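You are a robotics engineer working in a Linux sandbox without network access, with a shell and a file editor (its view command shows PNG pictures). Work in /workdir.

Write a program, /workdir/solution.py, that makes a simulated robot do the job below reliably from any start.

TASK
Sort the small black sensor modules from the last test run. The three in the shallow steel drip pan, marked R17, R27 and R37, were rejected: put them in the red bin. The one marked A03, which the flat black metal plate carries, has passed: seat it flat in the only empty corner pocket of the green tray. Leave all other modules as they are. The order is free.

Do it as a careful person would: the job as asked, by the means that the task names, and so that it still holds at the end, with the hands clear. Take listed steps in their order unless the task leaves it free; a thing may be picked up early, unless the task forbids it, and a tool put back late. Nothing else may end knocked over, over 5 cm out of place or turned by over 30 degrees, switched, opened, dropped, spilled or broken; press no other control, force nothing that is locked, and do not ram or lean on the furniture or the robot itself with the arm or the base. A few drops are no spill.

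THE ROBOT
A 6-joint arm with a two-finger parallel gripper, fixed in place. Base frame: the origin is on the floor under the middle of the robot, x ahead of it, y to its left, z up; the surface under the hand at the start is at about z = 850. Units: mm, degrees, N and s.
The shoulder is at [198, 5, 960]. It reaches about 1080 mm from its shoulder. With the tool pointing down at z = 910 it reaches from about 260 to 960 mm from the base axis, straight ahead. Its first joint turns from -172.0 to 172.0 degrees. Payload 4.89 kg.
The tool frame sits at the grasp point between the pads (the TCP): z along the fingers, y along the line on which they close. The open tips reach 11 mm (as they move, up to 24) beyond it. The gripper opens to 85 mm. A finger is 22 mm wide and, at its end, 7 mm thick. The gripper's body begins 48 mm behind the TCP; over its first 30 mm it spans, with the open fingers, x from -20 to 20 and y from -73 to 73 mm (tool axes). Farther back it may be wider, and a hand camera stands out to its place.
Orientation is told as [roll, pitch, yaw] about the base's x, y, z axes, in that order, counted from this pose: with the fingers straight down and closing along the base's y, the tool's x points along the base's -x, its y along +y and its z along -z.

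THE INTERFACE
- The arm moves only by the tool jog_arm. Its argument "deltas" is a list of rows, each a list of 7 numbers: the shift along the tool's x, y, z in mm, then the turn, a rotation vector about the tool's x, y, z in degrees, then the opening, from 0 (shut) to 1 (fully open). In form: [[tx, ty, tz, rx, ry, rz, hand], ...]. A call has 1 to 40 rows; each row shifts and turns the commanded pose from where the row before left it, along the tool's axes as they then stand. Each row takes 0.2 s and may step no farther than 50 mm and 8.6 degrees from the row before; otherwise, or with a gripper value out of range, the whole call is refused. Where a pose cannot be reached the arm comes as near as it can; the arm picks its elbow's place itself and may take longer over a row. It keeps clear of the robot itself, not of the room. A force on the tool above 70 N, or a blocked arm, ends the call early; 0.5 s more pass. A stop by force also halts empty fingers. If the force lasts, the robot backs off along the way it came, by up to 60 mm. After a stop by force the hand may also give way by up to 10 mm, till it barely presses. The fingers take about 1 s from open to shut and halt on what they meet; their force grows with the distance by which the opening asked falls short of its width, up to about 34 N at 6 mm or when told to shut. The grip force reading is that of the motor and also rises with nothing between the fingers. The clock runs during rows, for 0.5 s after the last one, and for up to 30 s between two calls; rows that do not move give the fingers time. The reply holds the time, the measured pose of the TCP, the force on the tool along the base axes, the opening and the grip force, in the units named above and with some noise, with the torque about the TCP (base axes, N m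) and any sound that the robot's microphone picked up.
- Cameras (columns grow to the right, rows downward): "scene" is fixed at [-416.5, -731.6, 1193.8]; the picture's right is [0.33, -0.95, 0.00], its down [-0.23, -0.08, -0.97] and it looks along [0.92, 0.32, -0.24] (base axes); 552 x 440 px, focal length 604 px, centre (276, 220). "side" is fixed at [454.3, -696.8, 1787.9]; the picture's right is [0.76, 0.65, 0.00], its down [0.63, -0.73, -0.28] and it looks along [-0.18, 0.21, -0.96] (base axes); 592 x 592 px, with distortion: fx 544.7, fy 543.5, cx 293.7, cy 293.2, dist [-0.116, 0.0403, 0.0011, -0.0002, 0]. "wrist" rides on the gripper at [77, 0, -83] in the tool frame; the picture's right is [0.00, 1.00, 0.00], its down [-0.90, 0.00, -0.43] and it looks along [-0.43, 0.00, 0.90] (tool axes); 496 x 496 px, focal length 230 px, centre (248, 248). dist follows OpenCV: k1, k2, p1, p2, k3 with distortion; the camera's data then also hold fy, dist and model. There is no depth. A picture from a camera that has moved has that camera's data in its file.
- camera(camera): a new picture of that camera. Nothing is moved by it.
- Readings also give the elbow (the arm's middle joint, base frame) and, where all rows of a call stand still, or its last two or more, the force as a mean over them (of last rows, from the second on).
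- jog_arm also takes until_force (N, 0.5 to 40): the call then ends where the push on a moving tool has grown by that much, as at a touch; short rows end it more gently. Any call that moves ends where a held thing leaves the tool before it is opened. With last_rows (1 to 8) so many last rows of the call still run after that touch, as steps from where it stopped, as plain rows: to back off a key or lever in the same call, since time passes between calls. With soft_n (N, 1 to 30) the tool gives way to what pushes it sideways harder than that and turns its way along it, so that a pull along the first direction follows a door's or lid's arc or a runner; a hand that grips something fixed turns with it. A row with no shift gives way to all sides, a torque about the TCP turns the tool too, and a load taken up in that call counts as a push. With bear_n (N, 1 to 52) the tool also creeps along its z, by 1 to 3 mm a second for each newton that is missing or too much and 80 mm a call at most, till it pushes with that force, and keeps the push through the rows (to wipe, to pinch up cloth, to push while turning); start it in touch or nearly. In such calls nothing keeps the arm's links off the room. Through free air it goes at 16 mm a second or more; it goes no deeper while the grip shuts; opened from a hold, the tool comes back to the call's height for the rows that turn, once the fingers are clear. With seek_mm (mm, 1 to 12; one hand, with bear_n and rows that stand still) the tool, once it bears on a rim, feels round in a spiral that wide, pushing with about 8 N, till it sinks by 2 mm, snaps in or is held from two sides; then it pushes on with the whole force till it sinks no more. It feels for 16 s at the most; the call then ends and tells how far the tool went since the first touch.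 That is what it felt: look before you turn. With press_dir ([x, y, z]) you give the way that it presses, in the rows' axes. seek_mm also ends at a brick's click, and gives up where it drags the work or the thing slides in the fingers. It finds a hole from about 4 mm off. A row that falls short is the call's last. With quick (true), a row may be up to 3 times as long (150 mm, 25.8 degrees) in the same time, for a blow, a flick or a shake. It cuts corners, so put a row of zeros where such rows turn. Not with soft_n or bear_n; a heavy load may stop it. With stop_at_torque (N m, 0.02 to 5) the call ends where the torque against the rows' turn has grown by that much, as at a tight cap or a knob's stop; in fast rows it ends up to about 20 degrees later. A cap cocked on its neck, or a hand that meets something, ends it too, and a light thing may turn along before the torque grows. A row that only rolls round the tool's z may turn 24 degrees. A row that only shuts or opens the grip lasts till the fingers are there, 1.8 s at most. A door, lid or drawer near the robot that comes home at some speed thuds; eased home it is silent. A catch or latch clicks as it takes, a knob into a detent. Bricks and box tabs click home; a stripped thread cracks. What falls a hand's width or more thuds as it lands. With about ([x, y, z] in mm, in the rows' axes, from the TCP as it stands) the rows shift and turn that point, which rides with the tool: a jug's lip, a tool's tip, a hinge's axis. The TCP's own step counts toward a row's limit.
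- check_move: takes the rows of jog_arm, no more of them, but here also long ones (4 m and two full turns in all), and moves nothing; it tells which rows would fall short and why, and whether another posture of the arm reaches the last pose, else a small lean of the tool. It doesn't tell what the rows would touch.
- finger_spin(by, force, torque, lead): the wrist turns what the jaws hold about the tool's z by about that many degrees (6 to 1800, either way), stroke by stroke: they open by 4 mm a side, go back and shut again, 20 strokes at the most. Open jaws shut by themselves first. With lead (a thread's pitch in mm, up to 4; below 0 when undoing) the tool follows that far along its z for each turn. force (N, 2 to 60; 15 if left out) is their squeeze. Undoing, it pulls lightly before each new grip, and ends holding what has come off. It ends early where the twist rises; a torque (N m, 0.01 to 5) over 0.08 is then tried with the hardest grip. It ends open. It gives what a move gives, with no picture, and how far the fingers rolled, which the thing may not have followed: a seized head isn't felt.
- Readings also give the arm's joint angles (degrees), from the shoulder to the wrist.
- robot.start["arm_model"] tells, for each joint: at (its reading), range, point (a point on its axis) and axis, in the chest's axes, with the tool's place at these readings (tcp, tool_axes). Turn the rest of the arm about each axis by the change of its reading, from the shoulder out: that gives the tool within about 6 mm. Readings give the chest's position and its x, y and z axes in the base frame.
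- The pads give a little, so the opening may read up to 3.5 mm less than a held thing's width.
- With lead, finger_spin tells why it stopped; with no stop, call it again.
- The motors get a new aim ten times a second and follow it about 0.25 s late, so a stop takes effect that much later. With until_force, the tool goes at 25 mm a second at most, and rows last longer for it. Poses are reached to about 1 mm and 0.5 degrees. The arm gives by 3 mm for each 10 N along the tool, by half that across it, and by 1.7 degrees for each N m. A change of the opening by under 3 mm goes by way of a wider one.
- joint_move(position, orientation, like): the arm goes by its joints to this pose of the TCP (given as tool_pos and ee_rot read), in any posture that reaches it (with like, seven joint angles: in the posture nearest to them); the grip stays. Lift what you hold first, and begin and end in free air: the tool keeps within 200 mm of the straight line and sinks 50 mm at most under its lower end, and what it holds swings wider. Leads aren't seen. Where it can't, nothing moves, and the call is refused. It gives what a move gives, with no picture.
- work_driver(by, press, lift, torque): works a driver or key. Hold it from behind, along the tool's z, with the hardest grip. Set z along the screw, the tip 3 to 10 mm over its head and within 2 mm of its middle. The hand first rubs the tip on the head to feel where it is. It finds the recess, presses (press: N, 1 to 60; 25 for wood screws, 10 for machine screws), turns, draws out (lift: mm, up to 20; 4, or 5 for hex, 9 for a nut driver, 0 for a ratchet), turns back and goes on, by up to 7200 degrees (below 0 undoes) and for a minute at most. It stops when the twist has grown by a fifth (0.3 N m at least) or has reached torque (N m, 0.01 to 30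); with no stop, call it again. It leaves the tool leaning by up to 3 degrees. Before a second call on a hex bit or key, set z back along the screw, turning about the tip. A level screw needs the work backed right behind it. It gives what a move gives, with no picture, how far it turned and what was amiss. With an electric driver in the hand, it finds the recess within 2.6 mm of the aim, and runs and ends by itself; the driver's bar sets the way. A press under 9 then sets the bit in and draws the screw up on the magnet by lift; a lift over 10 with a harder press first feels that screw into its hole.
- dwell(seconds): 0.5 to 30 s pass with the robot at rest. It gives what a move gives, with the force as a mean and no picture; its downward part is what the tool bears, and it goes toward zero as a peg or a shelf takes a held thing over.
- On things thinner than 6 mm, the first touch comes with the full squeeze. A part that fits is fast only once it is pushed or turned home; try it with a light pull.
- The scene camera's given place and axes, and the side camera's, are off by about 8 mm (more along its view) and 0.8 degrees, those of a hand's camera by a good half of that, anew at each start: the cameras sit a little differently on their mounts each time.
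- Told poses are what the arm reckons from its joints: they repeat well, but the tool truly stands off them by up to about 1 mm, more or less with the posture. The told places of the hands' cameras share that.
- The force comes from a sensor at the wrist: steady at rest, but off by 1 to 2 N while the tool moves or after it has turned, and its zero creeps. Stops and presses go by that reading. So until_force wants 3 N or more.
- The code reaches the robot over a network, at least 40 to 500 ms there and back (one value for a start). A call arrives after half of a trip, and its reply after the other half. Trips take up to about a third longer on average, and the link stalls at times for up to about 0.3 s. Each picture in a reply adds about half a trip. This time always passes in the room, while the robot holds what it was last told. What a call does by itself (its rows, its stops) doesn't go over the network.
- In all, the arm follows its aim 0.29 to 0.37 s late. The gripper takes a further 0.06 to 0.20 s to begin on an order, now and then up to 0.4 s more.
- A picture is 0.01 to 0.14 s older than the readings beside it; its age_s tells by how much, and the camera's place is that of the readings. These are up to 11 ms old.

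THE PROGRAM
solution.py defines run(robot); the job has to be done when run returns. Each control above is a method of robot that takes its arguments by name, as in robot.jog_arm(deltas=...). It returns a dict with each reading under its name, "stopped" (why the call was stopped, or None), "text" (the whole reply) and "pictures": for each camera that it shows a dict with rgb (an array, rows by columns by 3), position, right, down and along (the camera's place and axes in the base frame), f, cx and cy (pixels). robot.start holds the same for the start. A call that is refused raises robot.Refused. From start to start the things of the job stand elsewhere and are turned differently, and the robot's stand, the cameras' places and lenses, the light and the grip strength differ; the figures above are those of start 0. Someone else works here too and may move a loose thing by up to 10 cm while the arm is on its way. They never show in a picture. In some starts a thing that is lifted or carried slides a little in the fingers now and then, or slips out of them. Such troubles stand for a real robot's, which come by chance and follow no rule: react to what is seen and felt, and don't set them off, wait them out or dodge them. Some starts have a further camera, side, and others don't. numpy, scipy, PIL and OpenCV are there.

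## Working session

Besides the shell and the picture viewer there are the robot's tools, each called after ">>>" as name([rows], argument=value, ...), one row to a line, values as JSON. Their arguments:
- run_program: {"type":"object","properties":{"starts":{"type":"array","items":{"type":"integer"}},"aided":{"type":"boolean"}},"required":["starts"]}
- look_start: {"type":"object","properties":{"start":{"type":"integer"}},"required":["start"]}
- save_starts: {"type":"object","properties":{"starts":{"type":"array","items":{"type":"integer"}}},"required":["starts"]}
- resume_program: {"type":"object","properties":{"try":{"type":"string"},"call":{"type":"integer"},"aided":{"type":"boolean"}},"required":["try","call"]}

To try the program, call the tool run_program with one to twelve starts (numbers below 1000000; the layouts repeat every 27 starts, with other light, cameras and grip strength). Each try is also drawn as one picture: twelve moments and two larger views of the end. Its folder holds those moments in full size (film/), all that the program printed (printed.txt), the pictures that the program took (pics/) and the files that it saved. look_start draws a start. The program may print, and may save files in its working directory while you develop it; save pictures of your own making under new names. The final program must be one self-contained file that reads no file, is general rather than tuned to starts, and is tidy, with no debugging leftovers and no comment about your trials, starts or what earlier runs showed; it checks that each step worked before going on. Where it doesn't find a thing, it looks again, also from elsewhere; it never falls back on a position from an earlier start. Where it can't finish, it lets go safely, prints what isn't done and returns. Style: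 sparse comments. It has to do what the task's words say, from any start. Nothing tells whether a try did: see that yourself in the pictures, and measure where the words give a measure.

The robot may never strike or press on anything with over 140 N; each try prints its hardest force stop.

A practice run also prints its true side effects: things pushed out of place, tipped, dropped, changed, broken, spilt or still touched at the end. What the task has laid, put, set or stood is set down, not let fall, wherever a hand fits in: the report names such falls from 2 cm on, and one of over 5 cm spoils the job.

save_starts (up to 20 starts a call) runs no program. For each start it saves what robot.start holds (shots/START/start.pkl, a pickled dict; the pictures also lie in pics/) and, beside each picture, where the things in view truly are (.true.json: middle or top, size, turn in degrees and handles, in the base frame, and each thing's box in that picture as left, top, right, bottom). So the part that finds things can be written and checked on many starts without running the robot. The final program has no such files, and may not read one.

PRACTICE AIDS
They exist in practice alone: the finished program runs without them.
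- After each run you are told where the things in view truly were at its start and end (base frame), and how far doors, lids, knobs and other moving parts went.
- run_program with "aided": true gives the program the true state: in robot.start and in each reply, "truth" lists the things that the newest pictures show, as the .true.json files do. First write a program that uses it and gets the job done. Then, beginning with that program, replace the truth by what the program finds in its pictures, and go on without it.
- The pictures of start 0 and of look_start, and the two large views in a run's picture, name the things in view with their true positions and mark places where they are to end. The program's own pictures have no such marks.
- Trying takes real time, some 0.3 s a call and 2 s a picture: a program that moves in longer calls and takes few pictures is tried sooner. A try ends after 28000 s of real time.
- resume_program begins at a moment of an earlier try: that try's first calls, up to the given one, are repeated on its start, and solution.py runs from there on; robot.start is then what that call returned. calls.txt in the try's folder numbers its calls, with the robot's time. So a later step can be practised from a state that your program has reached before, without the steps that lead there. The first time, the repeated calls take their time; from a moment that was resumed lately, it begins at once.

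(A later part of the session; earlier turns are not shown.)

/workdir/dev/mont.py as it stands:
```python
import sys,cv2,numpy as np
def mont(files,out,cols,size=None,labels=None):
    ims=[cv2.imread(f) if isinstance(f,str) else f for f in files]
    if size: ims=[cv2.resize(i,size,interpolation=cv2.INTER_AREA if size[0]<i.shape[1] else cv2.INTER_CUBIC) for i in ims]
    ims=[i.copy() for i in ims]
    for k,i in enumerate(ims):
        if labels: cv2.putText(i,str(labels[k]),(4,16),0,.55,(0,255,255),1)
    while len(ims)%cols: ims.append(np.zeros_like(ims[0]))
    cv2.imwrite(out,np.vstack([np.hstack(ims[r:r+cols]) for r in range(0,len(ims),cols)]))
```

```bash
cd /workdir; ls runs/003_start0 runs/003_start0/pics; head -c 7000 runs/003_start0/printed.txt | tail -n +2; cd dev; python -c "
from mont import *
import pickle
L=pickle.load(open('../runs/003_start0/log.pkl','rb'))
print(L[0][1].keys())
L=[l for l in L if l[0] not in ('released','plate50n','survey2')]
mont([l[1]['pictures']['wrist']['rgb'][...,::-1] for l in L[:16]],'/tmp/a.png',4,None,[l[0] for l in L])
"
```

```text
runs/003_start0:
calls.txt
film
film.png
log.pkl
pics
printed.txt
solution.py

runs/003_start0/pics:
000_scene.json
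000_scene.png
000_side.json
000_side.png
000_wrist.json
000_wrist.png
002_wrist.json
002_wrist.png
004_wrist.json
004_wrist.png
007_wrist.json
007_wrist.png
009_wrist.json
009_wrist.png
011_wrist.json
011_wrist.png
014_wrist.json
014_wrist.png
016_wrist.json
016_wrist.png
018_wrist.json
018_wrist.png
021_wrist.json
021_wrist.png
023_wrist.json
023_wrist.png
025_wrist.json
025_wrist.png
028_wrist.json
028_wrist.png
030_wrist.json
030_wrist.png
032_wrist.json
032_wrist.png
035_wrist.json
035_wrist.png
037_wrist.json
037_wrist.png
039_wrist.json
039_wrist.png
046_wrist.json
046_wrist.png
048_wrist.json
048_wrist.png
051_wrist.json
051_wrist.png
053_wrist.json
053_wrist.png
go [ 284.5 -617.8 1150. ] [285.1, -617.8, 1149.6] [0.1, 0.1, -45.3] [0.6, 0.5, 0.5] 85.3 None 2.0 []
clock: 2.0
tool_pos: [285.1, -617.8, 1149.6]
ee_rot: [0.1, 0.1, -45.3]
force: [0.6, 0.5, 0.5]
torque: [-0.09, 0.06, -0.01]
opening: 85.3
grip_force: 0.1
joint angles: [-81.8, 21.2, 0.0, 63.5, 84.7, 90.0, -36.5]
elbow: [89.1, -150.9, 1356.0]
joints allow a turn about the tool's z of: [210.0, -130.0]
chest position: [0.1, -0.0, 960.1]
chest axes: [[1.0, 0.0, 0.0], [0.0, 1.0, 0.0], [0.0, 0.0, 1.0]]
survey None None None 1.4034111499786377
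taken
go [ 284.5 -617.8 1150. ] [284.3, -617.6, 1150.0] [0.2, 19.8, -45.2] [1.6, 0.4, -1.6] 85.3 None 3.9 []
survey2 None None None 0.9866020679473877
go [ 224.4 -803.8  970. ] [224.1, -804.1, 971.1] [0.2, -0.1, -45.2] [1.5, 0.5, 0.8] 85.3 None 6.4 []
tray120 None None None 1.27951979637146
go [ 253.4 -832.8  920. ] [253.3, -833.3, 920.5] [0.1, -0.1, -45.2] [0.5, 0.5, 0.3] 85.3 None 8.0 []
tray70 None None None 1.0343332290649414
go [ 235. -738.  900.] [234.7, -737.9, 900.1] [0.0, -0.3, -45.2] [0.6, 0.9, 0.2] 85.3 None 9.7 []
pocket50 None None None 1.0312113761901855
go [ 148.7 -600.8  950. ] [148.1, -600.9, 950.0] [0.0, -0.4, -45.2] [1.1, 0.5, 0.7] 85.3 None 11.8 []
plate100 None None None 1.4318325519561768
go [ 148.7 -600.8  900. ] [148.5, -601.3, 900.0] [0.1, -0.1, -45.2] [0.4, 0.3, 1.4] 85.3 None 13.3 []
plate50 None None None 0.9547703266143799
go [ 148.7 -600.8  900. ] [148.2, -600.9, 900.1] [0.1, -0.2, -45.2] [0.5, 0.1, 1.2] 29.9 None 15.4 []
plate50n None None None 0.9014596939086914
go [ 148.7 -600.8  881. ] [148.5, -601.4, 881.2] [0.1, -0.2, -45.2] [0.9, -0.5, 0.3] 29.9 None 16.9 []
plate31 None None None 1.1911146640777588
go [ 148.7 -600.8  881. ] [148.5, -601.3, 881.3] [0.1, -0.2, -45.2] [1.1, -0.5, 0.3] 14.8 None 18.9 []
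clock: 18.9
tool_pos: [148.5, -601.3, 881.3]
ee_rot: [0.1, -0.2, -45.2]
force: [1.1, -0.5, 0.3]
mean force: [1.02, -0.31, 0.23]
torque: [0.06, 0.14, 0.02]
opening: 14.8
grip_force: 33.6
joint angles: [-94.5, 23.8, 0.0, 101.3, 125.2, 89.8, -49.3]
elbow: [54.0, -172.1, 1349.0]
joints allow a turn about the tool's z of: [220.0, -120.0]
chest position: [0.1, -0.0, 960.1]
chest axes: [[1.0, 0.0, 0.0], [0.0, 1.0, 0.0], [0.0, 0.0, 1.0]]
grip None None None 1.0319111347198486
go [ 148.7 -600.8  920. ] [148.2, -601.1, 920.5] [0.1, -0.2, -45.2] [0.6, -0.1, -0.1] 14.8 None 20.8 []
held None None None 1.0231132507324219
go [ 235. -738.  900.] [235.4, -737.8, 899.8] [0.1, -0.2, -45.2] [0.3, 0.1, 0.3] 14.8 None 23.4 []
heldpocket None None None 1.3749792575836182
go [ 235. -738.  875.] [235.5, -738.2, 881.9] [0.1, -0.2, -45.2] [0.4, -0.3, 0.1] 14.8 stopped in row 9: the force on the tool changed by as much as was asked; the commanded pose now lies on the row's line, as far along as the tool got 26.2 []
clock: 26.2
tool_pos: [235.5, -738.2, 881.9]
ee_rot: [0.1, -0.2, -45.2]
force: [0.4, -0.3, 0.1]
torque: [0.02, 0.01, 0.02]
opening: 14.8
grip_force: 33.2
joint angles: [-86.9, 42.1, 0.0, 70.6, 112.8, 89.8, -41.7]
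elbow: [83.0, -284.0, 1275.2]
joints allow a turn about the tool's z of: [210.0, -130.0]
chest position: [0.1, -0.0, 960.1]
chest axes: [[1.0, 0.0, 0.0], [0.0, 1.0, 0.0], [0.0, 0.0, 1.0]]
stopped in row 9: the force on the tool changed by as much as was asked; the commanded pose now lies on the row's line, as far along as the tool got
seated None None None 1.1521234512329102
go [ 235.5 -738.2  881.9] [235.5, -738.2, 882.0] [0.1, -0.2, -45.2] [0.4, -0.3, -0.2] 25.9 None 28.0 []
released None None None 0.9265153408050537
go [ 235. -738.  910.] [234.6, -738.3, 910.1] [0.1, -0.2, -45.2] [-0.4, 0.3, -0.9] 25.9 None 29.3 []
after None None None 1.1105973720550537
go [ 311.4 -480.6  950. ] [310.9, -480.3, 949.5] [0.0, -0.2, -45.2] [0.3, 0.1, -0.8] 85.0 None 32.0 []
pan100 None None None 0.9207828044891357
go [ 311.4 -480.6  900. ] [310.9, -480.9, 899.9] [0.1, -0.1, -45.2] [0.4, 0.7, 0.2] 85.0 None 33.5 []
pan50 None None None 0.8405711650848389
go [ 240.7 -551.3  900. ] [240.3, -551.7, 899.7] [-0.1, 0.0, -45.2] [0.4, 0.4, 0.3] 14.8 None 35.4 []
go [ 240.7 -551.3  865. ] [240.0, -551.8, 874.4] [0.0, 0.1, -45.1] [0.2, -0.4, 0.9] 14.8 stopped in row 11: the force on the tool changed by as much as was asked; the commanded pose now lies on the row's line, as far along as the tool got 38.3 []
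clock: 38.3
tool_pos: [240.0, -551.8, 874.4]
ee_rot: [0.0, 0.1, -45.1]
force: [0.2, -0.4, 0.9]
torque: [0.03, 0.02, 0.01]
opening: 14.8
grip_force: 0.1
joint angles: [-85.3, 21.3, 0.0, 106.3, 127.6, 90.0, -40.1]
elbow: [80.0, -153.0, 1356.1]
joints allow a turn about the tool's z of: [210.0, -130.0]
chest position: [0.1, -0.0, 960.1]
chest axes: [[1.0, 0.0, 0.0], [0.0, 1.0, 0.0], [0.0, 0.0, 1.0]]
stopped in row 11: the force on the tool changed by as much as was asked; the commanded pose now lies on the row's line, as far along as the tool got
go [ 240.7 -551.3 1000. ] [240.9, -550.1, 1000.3] [-0.1, -0.1, -45.1] [0.6, -0.5, -dict_keys(['stopped', 'text', 'taken', 'truth', 'pictures'])
```

View /tmp/a.png

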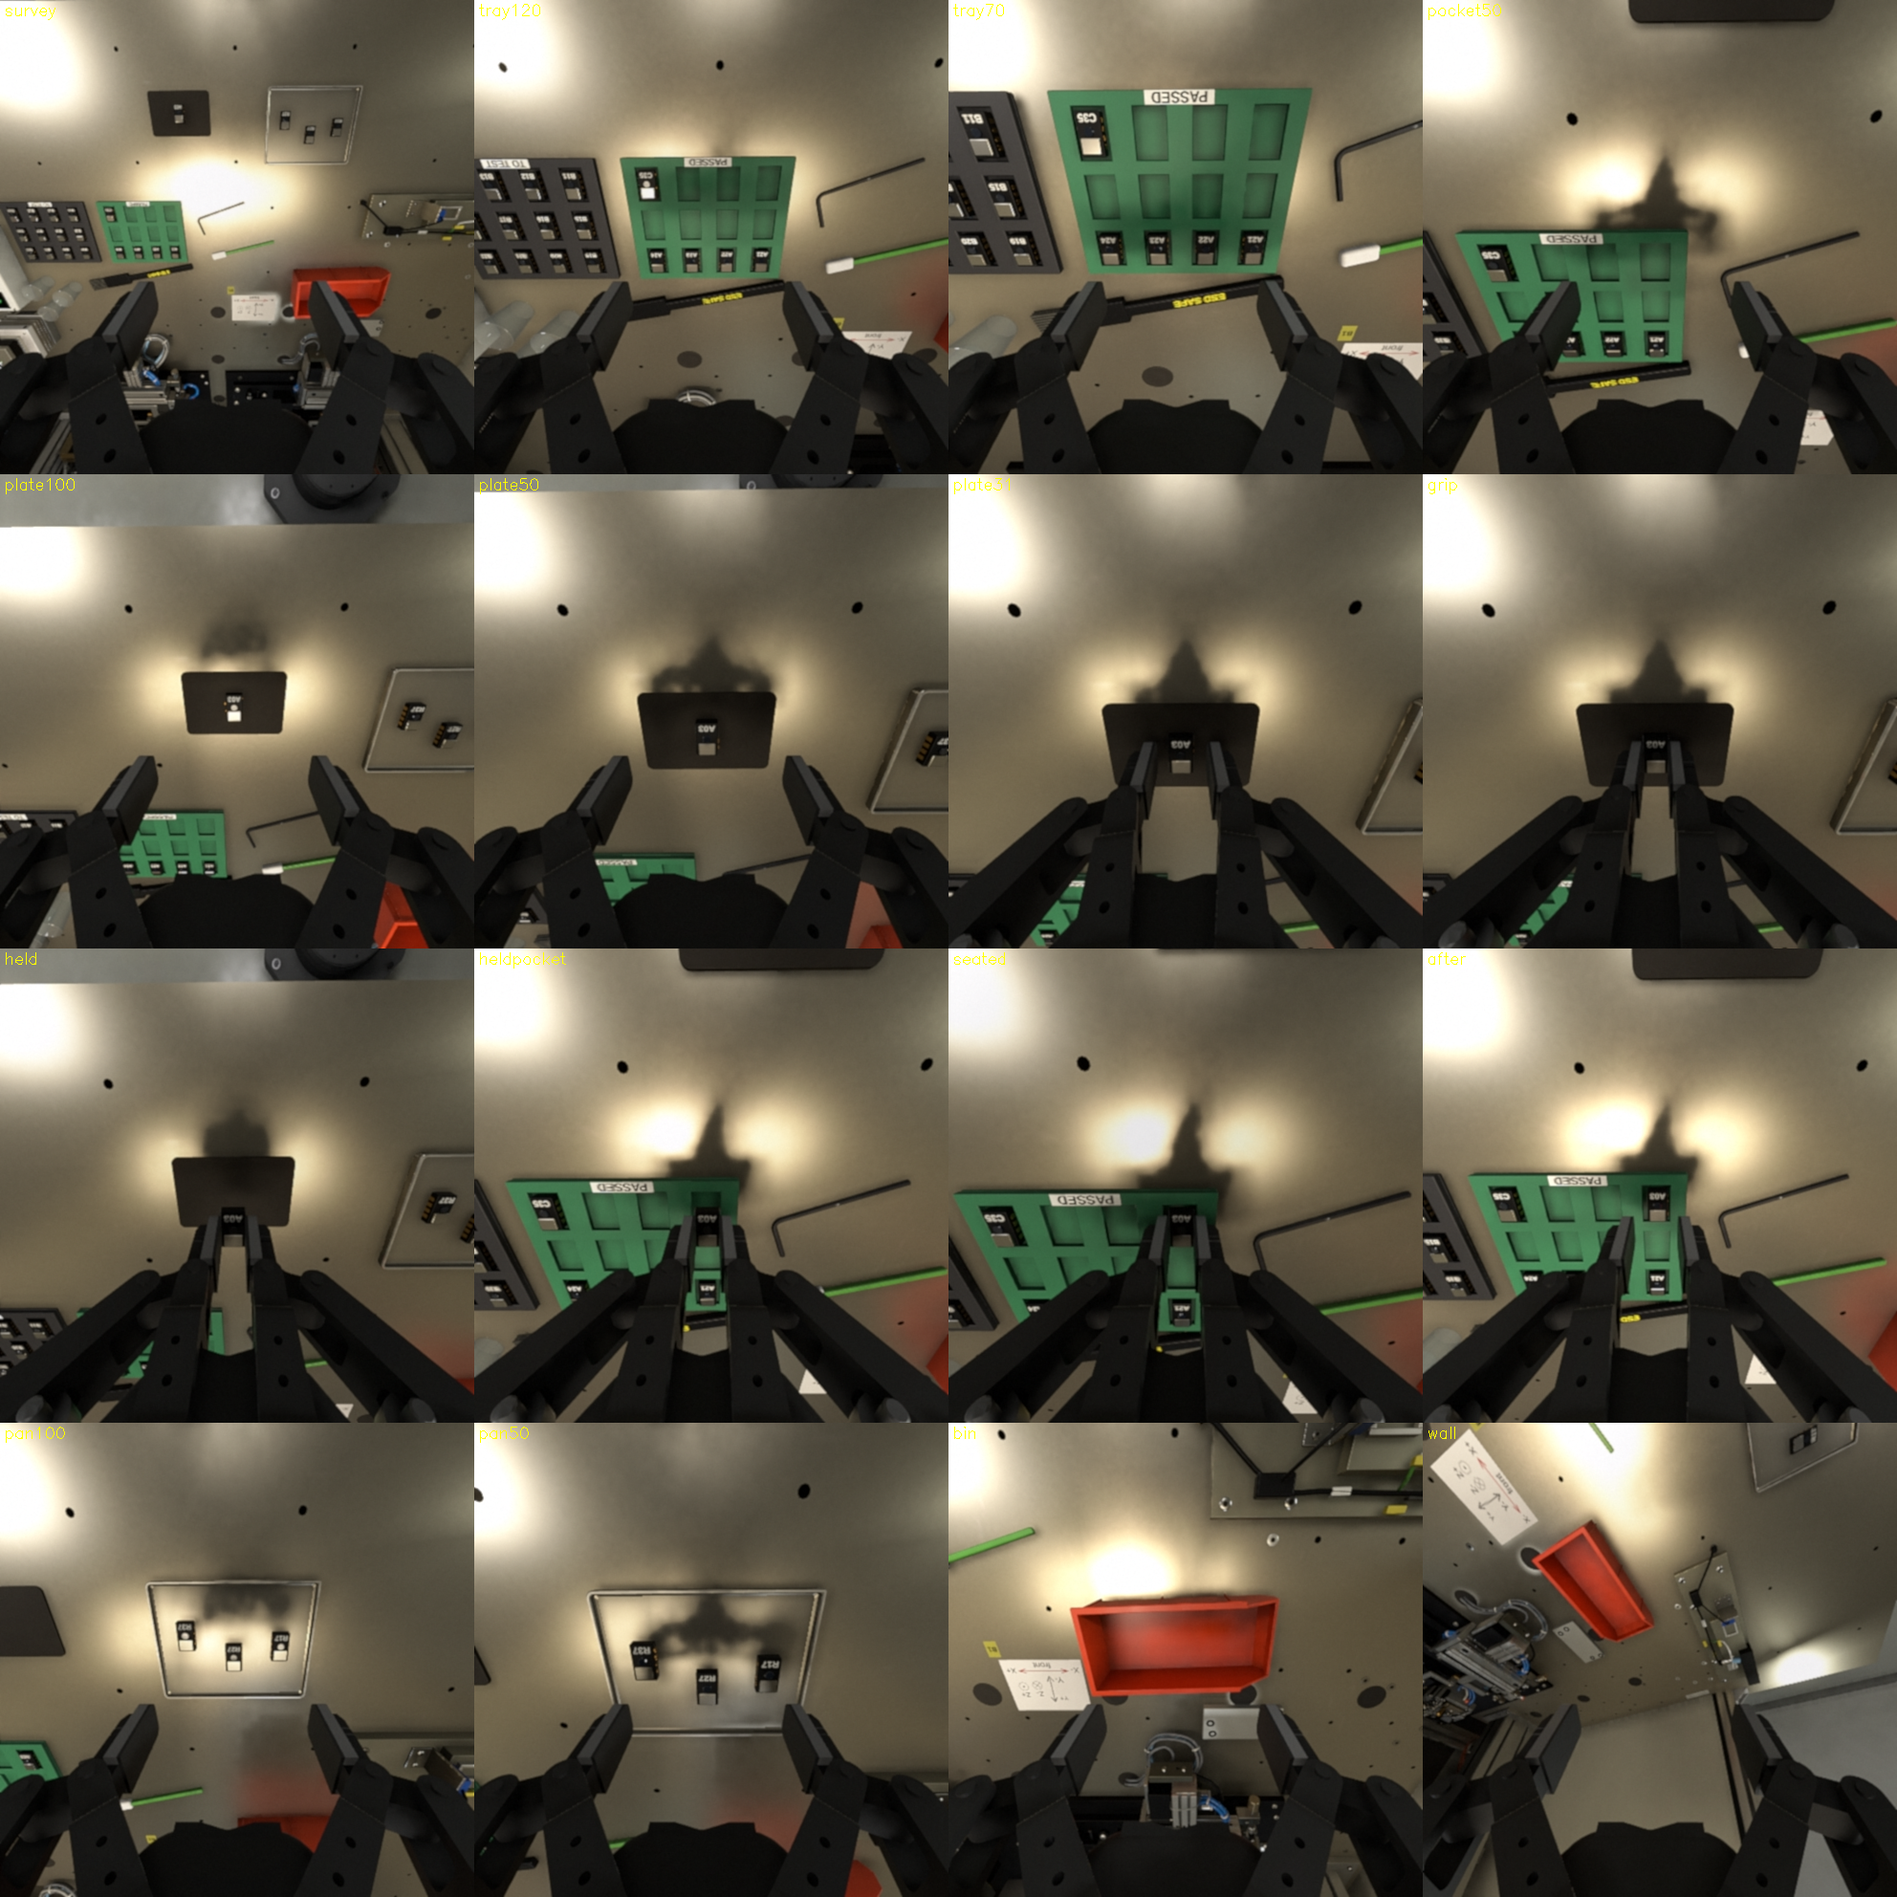

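```bash
cd /workdir/dev; python -c "
from mont import *
import pickle
L=dict(pickle.load(open('../runs/003_start0/log.pkl','rb')))
def crop(t,x,y,r=32):
    im=L[t]['pictures']['wrist']['rgb'][...,::-1]
    x=min(x,496-r)
    c=cv2.resize(im[y-r:y+r,x-r:x+r],(384,384),interpolation=cv2.INTER_CUBIC)
    return (255*(c/255)**.6).astype(np.uint8)
mont([crop('plate100',245,243),crop('plate50',243,275),crop('plate31',243,292),crop('held',243,292),crop('pan50',243,276),crop('pan50',178,250),crop('plate100',440,260),crop('tray70',150,140),crop('pan100',243,245),crop('survey',187,119),crop('after',243,265),crop('heldpocket',243,280)],'/tmp/a.png',4)
print({k:v for k,v in L['survey'].items() if k not in('pictures','truth')}); print({k:v for k,v in L['survey']['pictures']['wrist'].items() if k!='rgb'})
print([t for t in L['plate50']['truth']][:3])
"
```

```text
{'stopped': None, 'text': 'taken', 'taken': ''}
{'position': array([ 230.9, -563.8, 1232.4]), 'right': array([0.7084, 0.7058, 0.0011]), 'down': array([ 0.6366, -0.6398,  0.4306]), 'along': array([ 0.3046, -0.3044, -0.9025]), 'f': 230.1, 'cx': 248.0, 'cy': 248.0, 'age_s': 0.083}
[{'name': 'rejected sensor module', 'centre': [332.0, -445.0, 858.0], 'size': [15.0, 26.0, 9.0], 'yaw': -135.0, 'tilt': 0, 'foot_top_z': [854.0, 863.0]}, {'name': 'red reject bin', 'centre': [584.0, -619.0, 875.0], 'size': [185.0, 84.0, 50.0], 'yaw': 47.0, 'tilt': 0, 'foot_top_z': [850.0, 900.0]}, {'name': 'rejected sensor module', 'centre': [311.0, -481.0, 858.0], 'size': [15.0, 26.0, 9.0], 'yaw': -135.0, 'tilt': 0, 'foot_top_z': [854.0, 863.0]}]
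```

View /tmp/a.png

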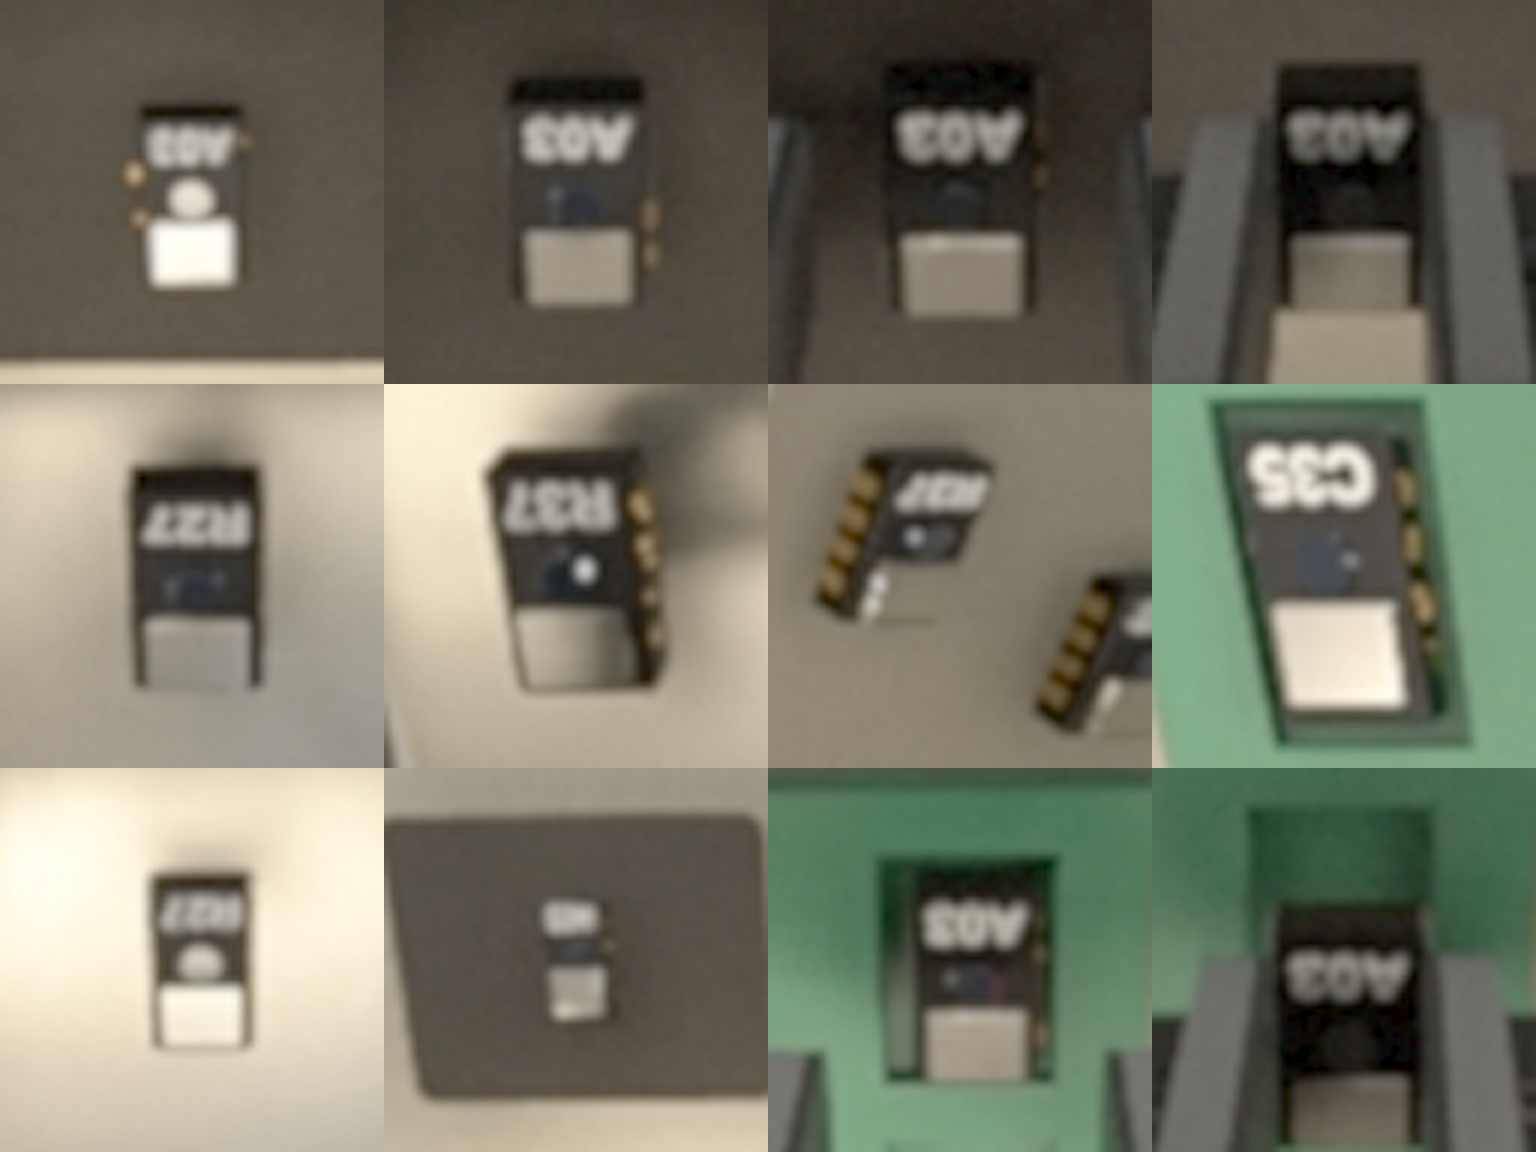

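```bash
cd /workdir; cat > solution.py <<'E'
import numpy as np, pickle, time
from scipy.spatial.transform import Rotation as Rot
R0=np.diag([-1.,1,-1]); Z=np.array([0,0,1.])
def rot(rpy): return Rot.from_euler('xyz',rpy,degrees=True).as_matrix()@R0
def unit(a): return np.array([np.cos(np.radians(a)),np.sin(np.radians(a)),0])
class A:
    def __init__(s,robot):
        s.r=robot; s.last=robot.start; s.g=1; s.log=[]; s.f=open('moves.txt','w')
    @property
    def p(s): return np.array(s.last['tool_pos'])
    @property
    def R(s): return rot(s.last['ee_rot'])
    def go(s,p,R=None,g=None,step=40,still=1,**kw):
        R=s.R if R is None else R; g=s.g if g is None else g; p=np.array(p,float)
        rv=Rot.from_matrix(s.R.T@R).as_rotvec(degrees=True)
        n=int(max(1,np.ceil(np.linalg.norm(p-s.p)/step*1.57),np.ceil(np.linalg.norm(rv)/8.3*1.57)))
        w=np.diff((1-np.cos(np.linspace(0,np.pi,n+1)))/2)
        rows=[];Rc=s.R
        for k in w:
            rows.append([*(Rc.T@(p-s.p)*k),*(rv*k),g]); Rc=Rc@Rot.from_rotvec(rv*k,degrees=True).as_matrix()
        rows+=[[0]*6+[g]]*still
        rows=[[float(x) for x in r] for r in rows]
        for i in range(0,len(rows),40):
            s.last=s.r.jog_arm(deltas=rows[i:i+40],**kw)
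            if s.last['stopped']: break
        s.g=g; s.note(p)
        return s.last['stopped']
    def note(s,p):
        print('go',np.round(p,1),s.last['tool_pos'],s.last['ee_rot'],s.last['force'],s.last['opening'],s.last['grip_force'],s.last['stopped'],s.last['clock'],s.last.get('sound'),file=s.f)
        print('    ',[(t['name'][:3],t['centre'],t['yaw'],t['tilt']) for t in s.last['truth'] if 'reject' in t['name']],file=s.f); s.f.flush()
    def grip(s,g):
        s.g=g; s.last=s.r.jog_arm(deltas=[[0]*6+[g]]); s.note(s.p)
    def pic(s,tag):
        r=s.r.camera(camera='wrist'); s.log.append((tag,r,{k:v for k,v in s.last.items() if k!='pictures'})); s.T=r['truth']
        return r
    def near(s,name,p):
        c=[t for t in s.T if t['name'].startswith(name)]
        return min(c,key=lambda t:np.linalg.norm(np.array(t.get('centre',t.get('top')))[:2]-p[:2]))
def wrap(a,c,per=180): return (a-c+per/2)%per-per/2+c
def pick(a,name,M,tip):
    for k in range(3):
        t=a.near(name,M); M=np.array(t['centre']); R=rot([0,0,wrap(t['yaw']+90,-45)])
        a.go([M[0],M[1],max(a.p[2],930)],R,g=.6)
        a.go(M+45*Z-R[:,0]*45,R,g=.6); a.pic('modA')
        a.go(M+45*Z,R); a.pic('modB')
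        t=a.near(name,M)
        if np.linalg.norm(t['centre']-M)<2: break
        print('MOVED',M,t)
    a.grip(.33)
    a.go([M[0],M[1],t['foot_top_z'][0]+24.3+tip],R,step=8,until_force=5)
    a.grip(0); a.pic('grip')
    return R
def run(robot):
    a=A(robot)
    try: job(a,robot)
    finally: pickle.dump(a.log,open('log.pkl','wb'))
def job(a,robot):
    a.T=robot.start['truth']
    P=np.array(a.near('green tray front',a.p)['top']); P[2]=850
    u=unit(45); v=unit(-45)
    C=P+90*u-40*v
    a.go(C+300*Z,rot([0,0,-60]),still=2); a.pic('survey')
    a.go(C+220*Z+unit(20)*60,rot([0,10,20]),still=2); a.pic('cal')
    a.go(C+140*Z,rot([0,-15,-60]),still=2); a.pic('cal')
    a.go(C+220*Z+unit(-140)*60,rot([0,10,-140]),still=2); a.pic('cal')
    a.go(P-54*u+80*v+80*Z,rot([0,0,-45]),still=2); a.pic('tray')
    M=P+36*u-158*v
    for k in range(3):
        R=pick(a,'sensor module',M,2)
        st=a.go(a.p+25*Z,R,step=10); a.pic('held')
        t=a.near('green tray front',P); Q=np.array(t['top']); R=rot([0,0,wrap(t['yaw']+90,-45)])
        st=st or a.go(Q+55*Z-40*R[:,0],R,step=25); a.pic('heldA')
        st=st or a.go(Q+45*Z,R,step=25); a.pic('heldB')
        if st or a.last['opening']<8:
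            print('SLIP',a.last['text']); M=a.p; a.go(a.p+60*Z,g=1); a.pic('lost'); print(a.near('sensor module',M)); continue
        a.go(Q+22*Z,R,step=3,until_force=4); a.pic('seated')
        a.grip(.28); a.go(Q+55*Z,R); a.go(Q+55*Z-40*R[:,0],R,g=.6); a.pic('after'); break
    for i,(du,dv) in enumerate([(196,-148),(236,-128),(276,-138)]):
        M=P+du*u+dv*v
        for k in range(3):
            a.go([M[0],M[1],980],rot([0,0,-45]),g=.6); a.pic('pan')
            R=pick(a,'rejected',M,1)
            st=a.go([*a.p[:2],965],R,step=20)
            for j in range(2):
                t=a.near('red reject',P); B=np.array(t['centre']); B[2]=852
                S=B+unit(t['yaw'])*(-6+28*(i-1))
                d=S-M; yaw=wrap(t['yaw']+90,np.degrees(np.arctan2(d[1],d[0])))
                rad=S-[60,0,S[2]]; r=np.linalg.norm(rad); tilt=np.clip((r-870)/4.5,0,32)
                R=Rot.from_rotvec(np.cross(rad/r,Z)*tilt,degrees=True).as_matrix()@rot([0,0,yaw])
                st=st or a.go(S-24*R[:,2]+90*Z,R,step=30); a.pic('overbin')
                if np.linalg.norm(np.array(a.near('red reject',P)['centre'])-t['centre'])<3: break
                print('BIN MOVED',t,a.near('red reject',P))
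            if st or a.last['opening']<8:
                print('SLIP',a.last['text']); M=a.p; a.go(a.p+20*Z,g=1); a.pic('lost'); print(a.near('rejected',M)); continue
            if i==0: print(robot.check_move(deltas=[[0,0,50,0,0,0,0],[-600,0,0,0,0,0,0]]).items().__repr__()[:600],robot.check_move(deltas=[[0,0,50,0,0,0,0]]).items().__repr__()[:400],file=a.f)
            a.go(S-24*R[:,2]-4*Z,R,step=8,until_force=4); a.pic('inbin')
            a.grip(.28); a.go(a.p+90*Z,R); a.grip(.6); a.pic('afterbin'); break
    a.go(P+300*u+50*v+250*Z,rot([0,-10,-35]),g=1); a.pic('end')
E
```

```text
(no output)
```

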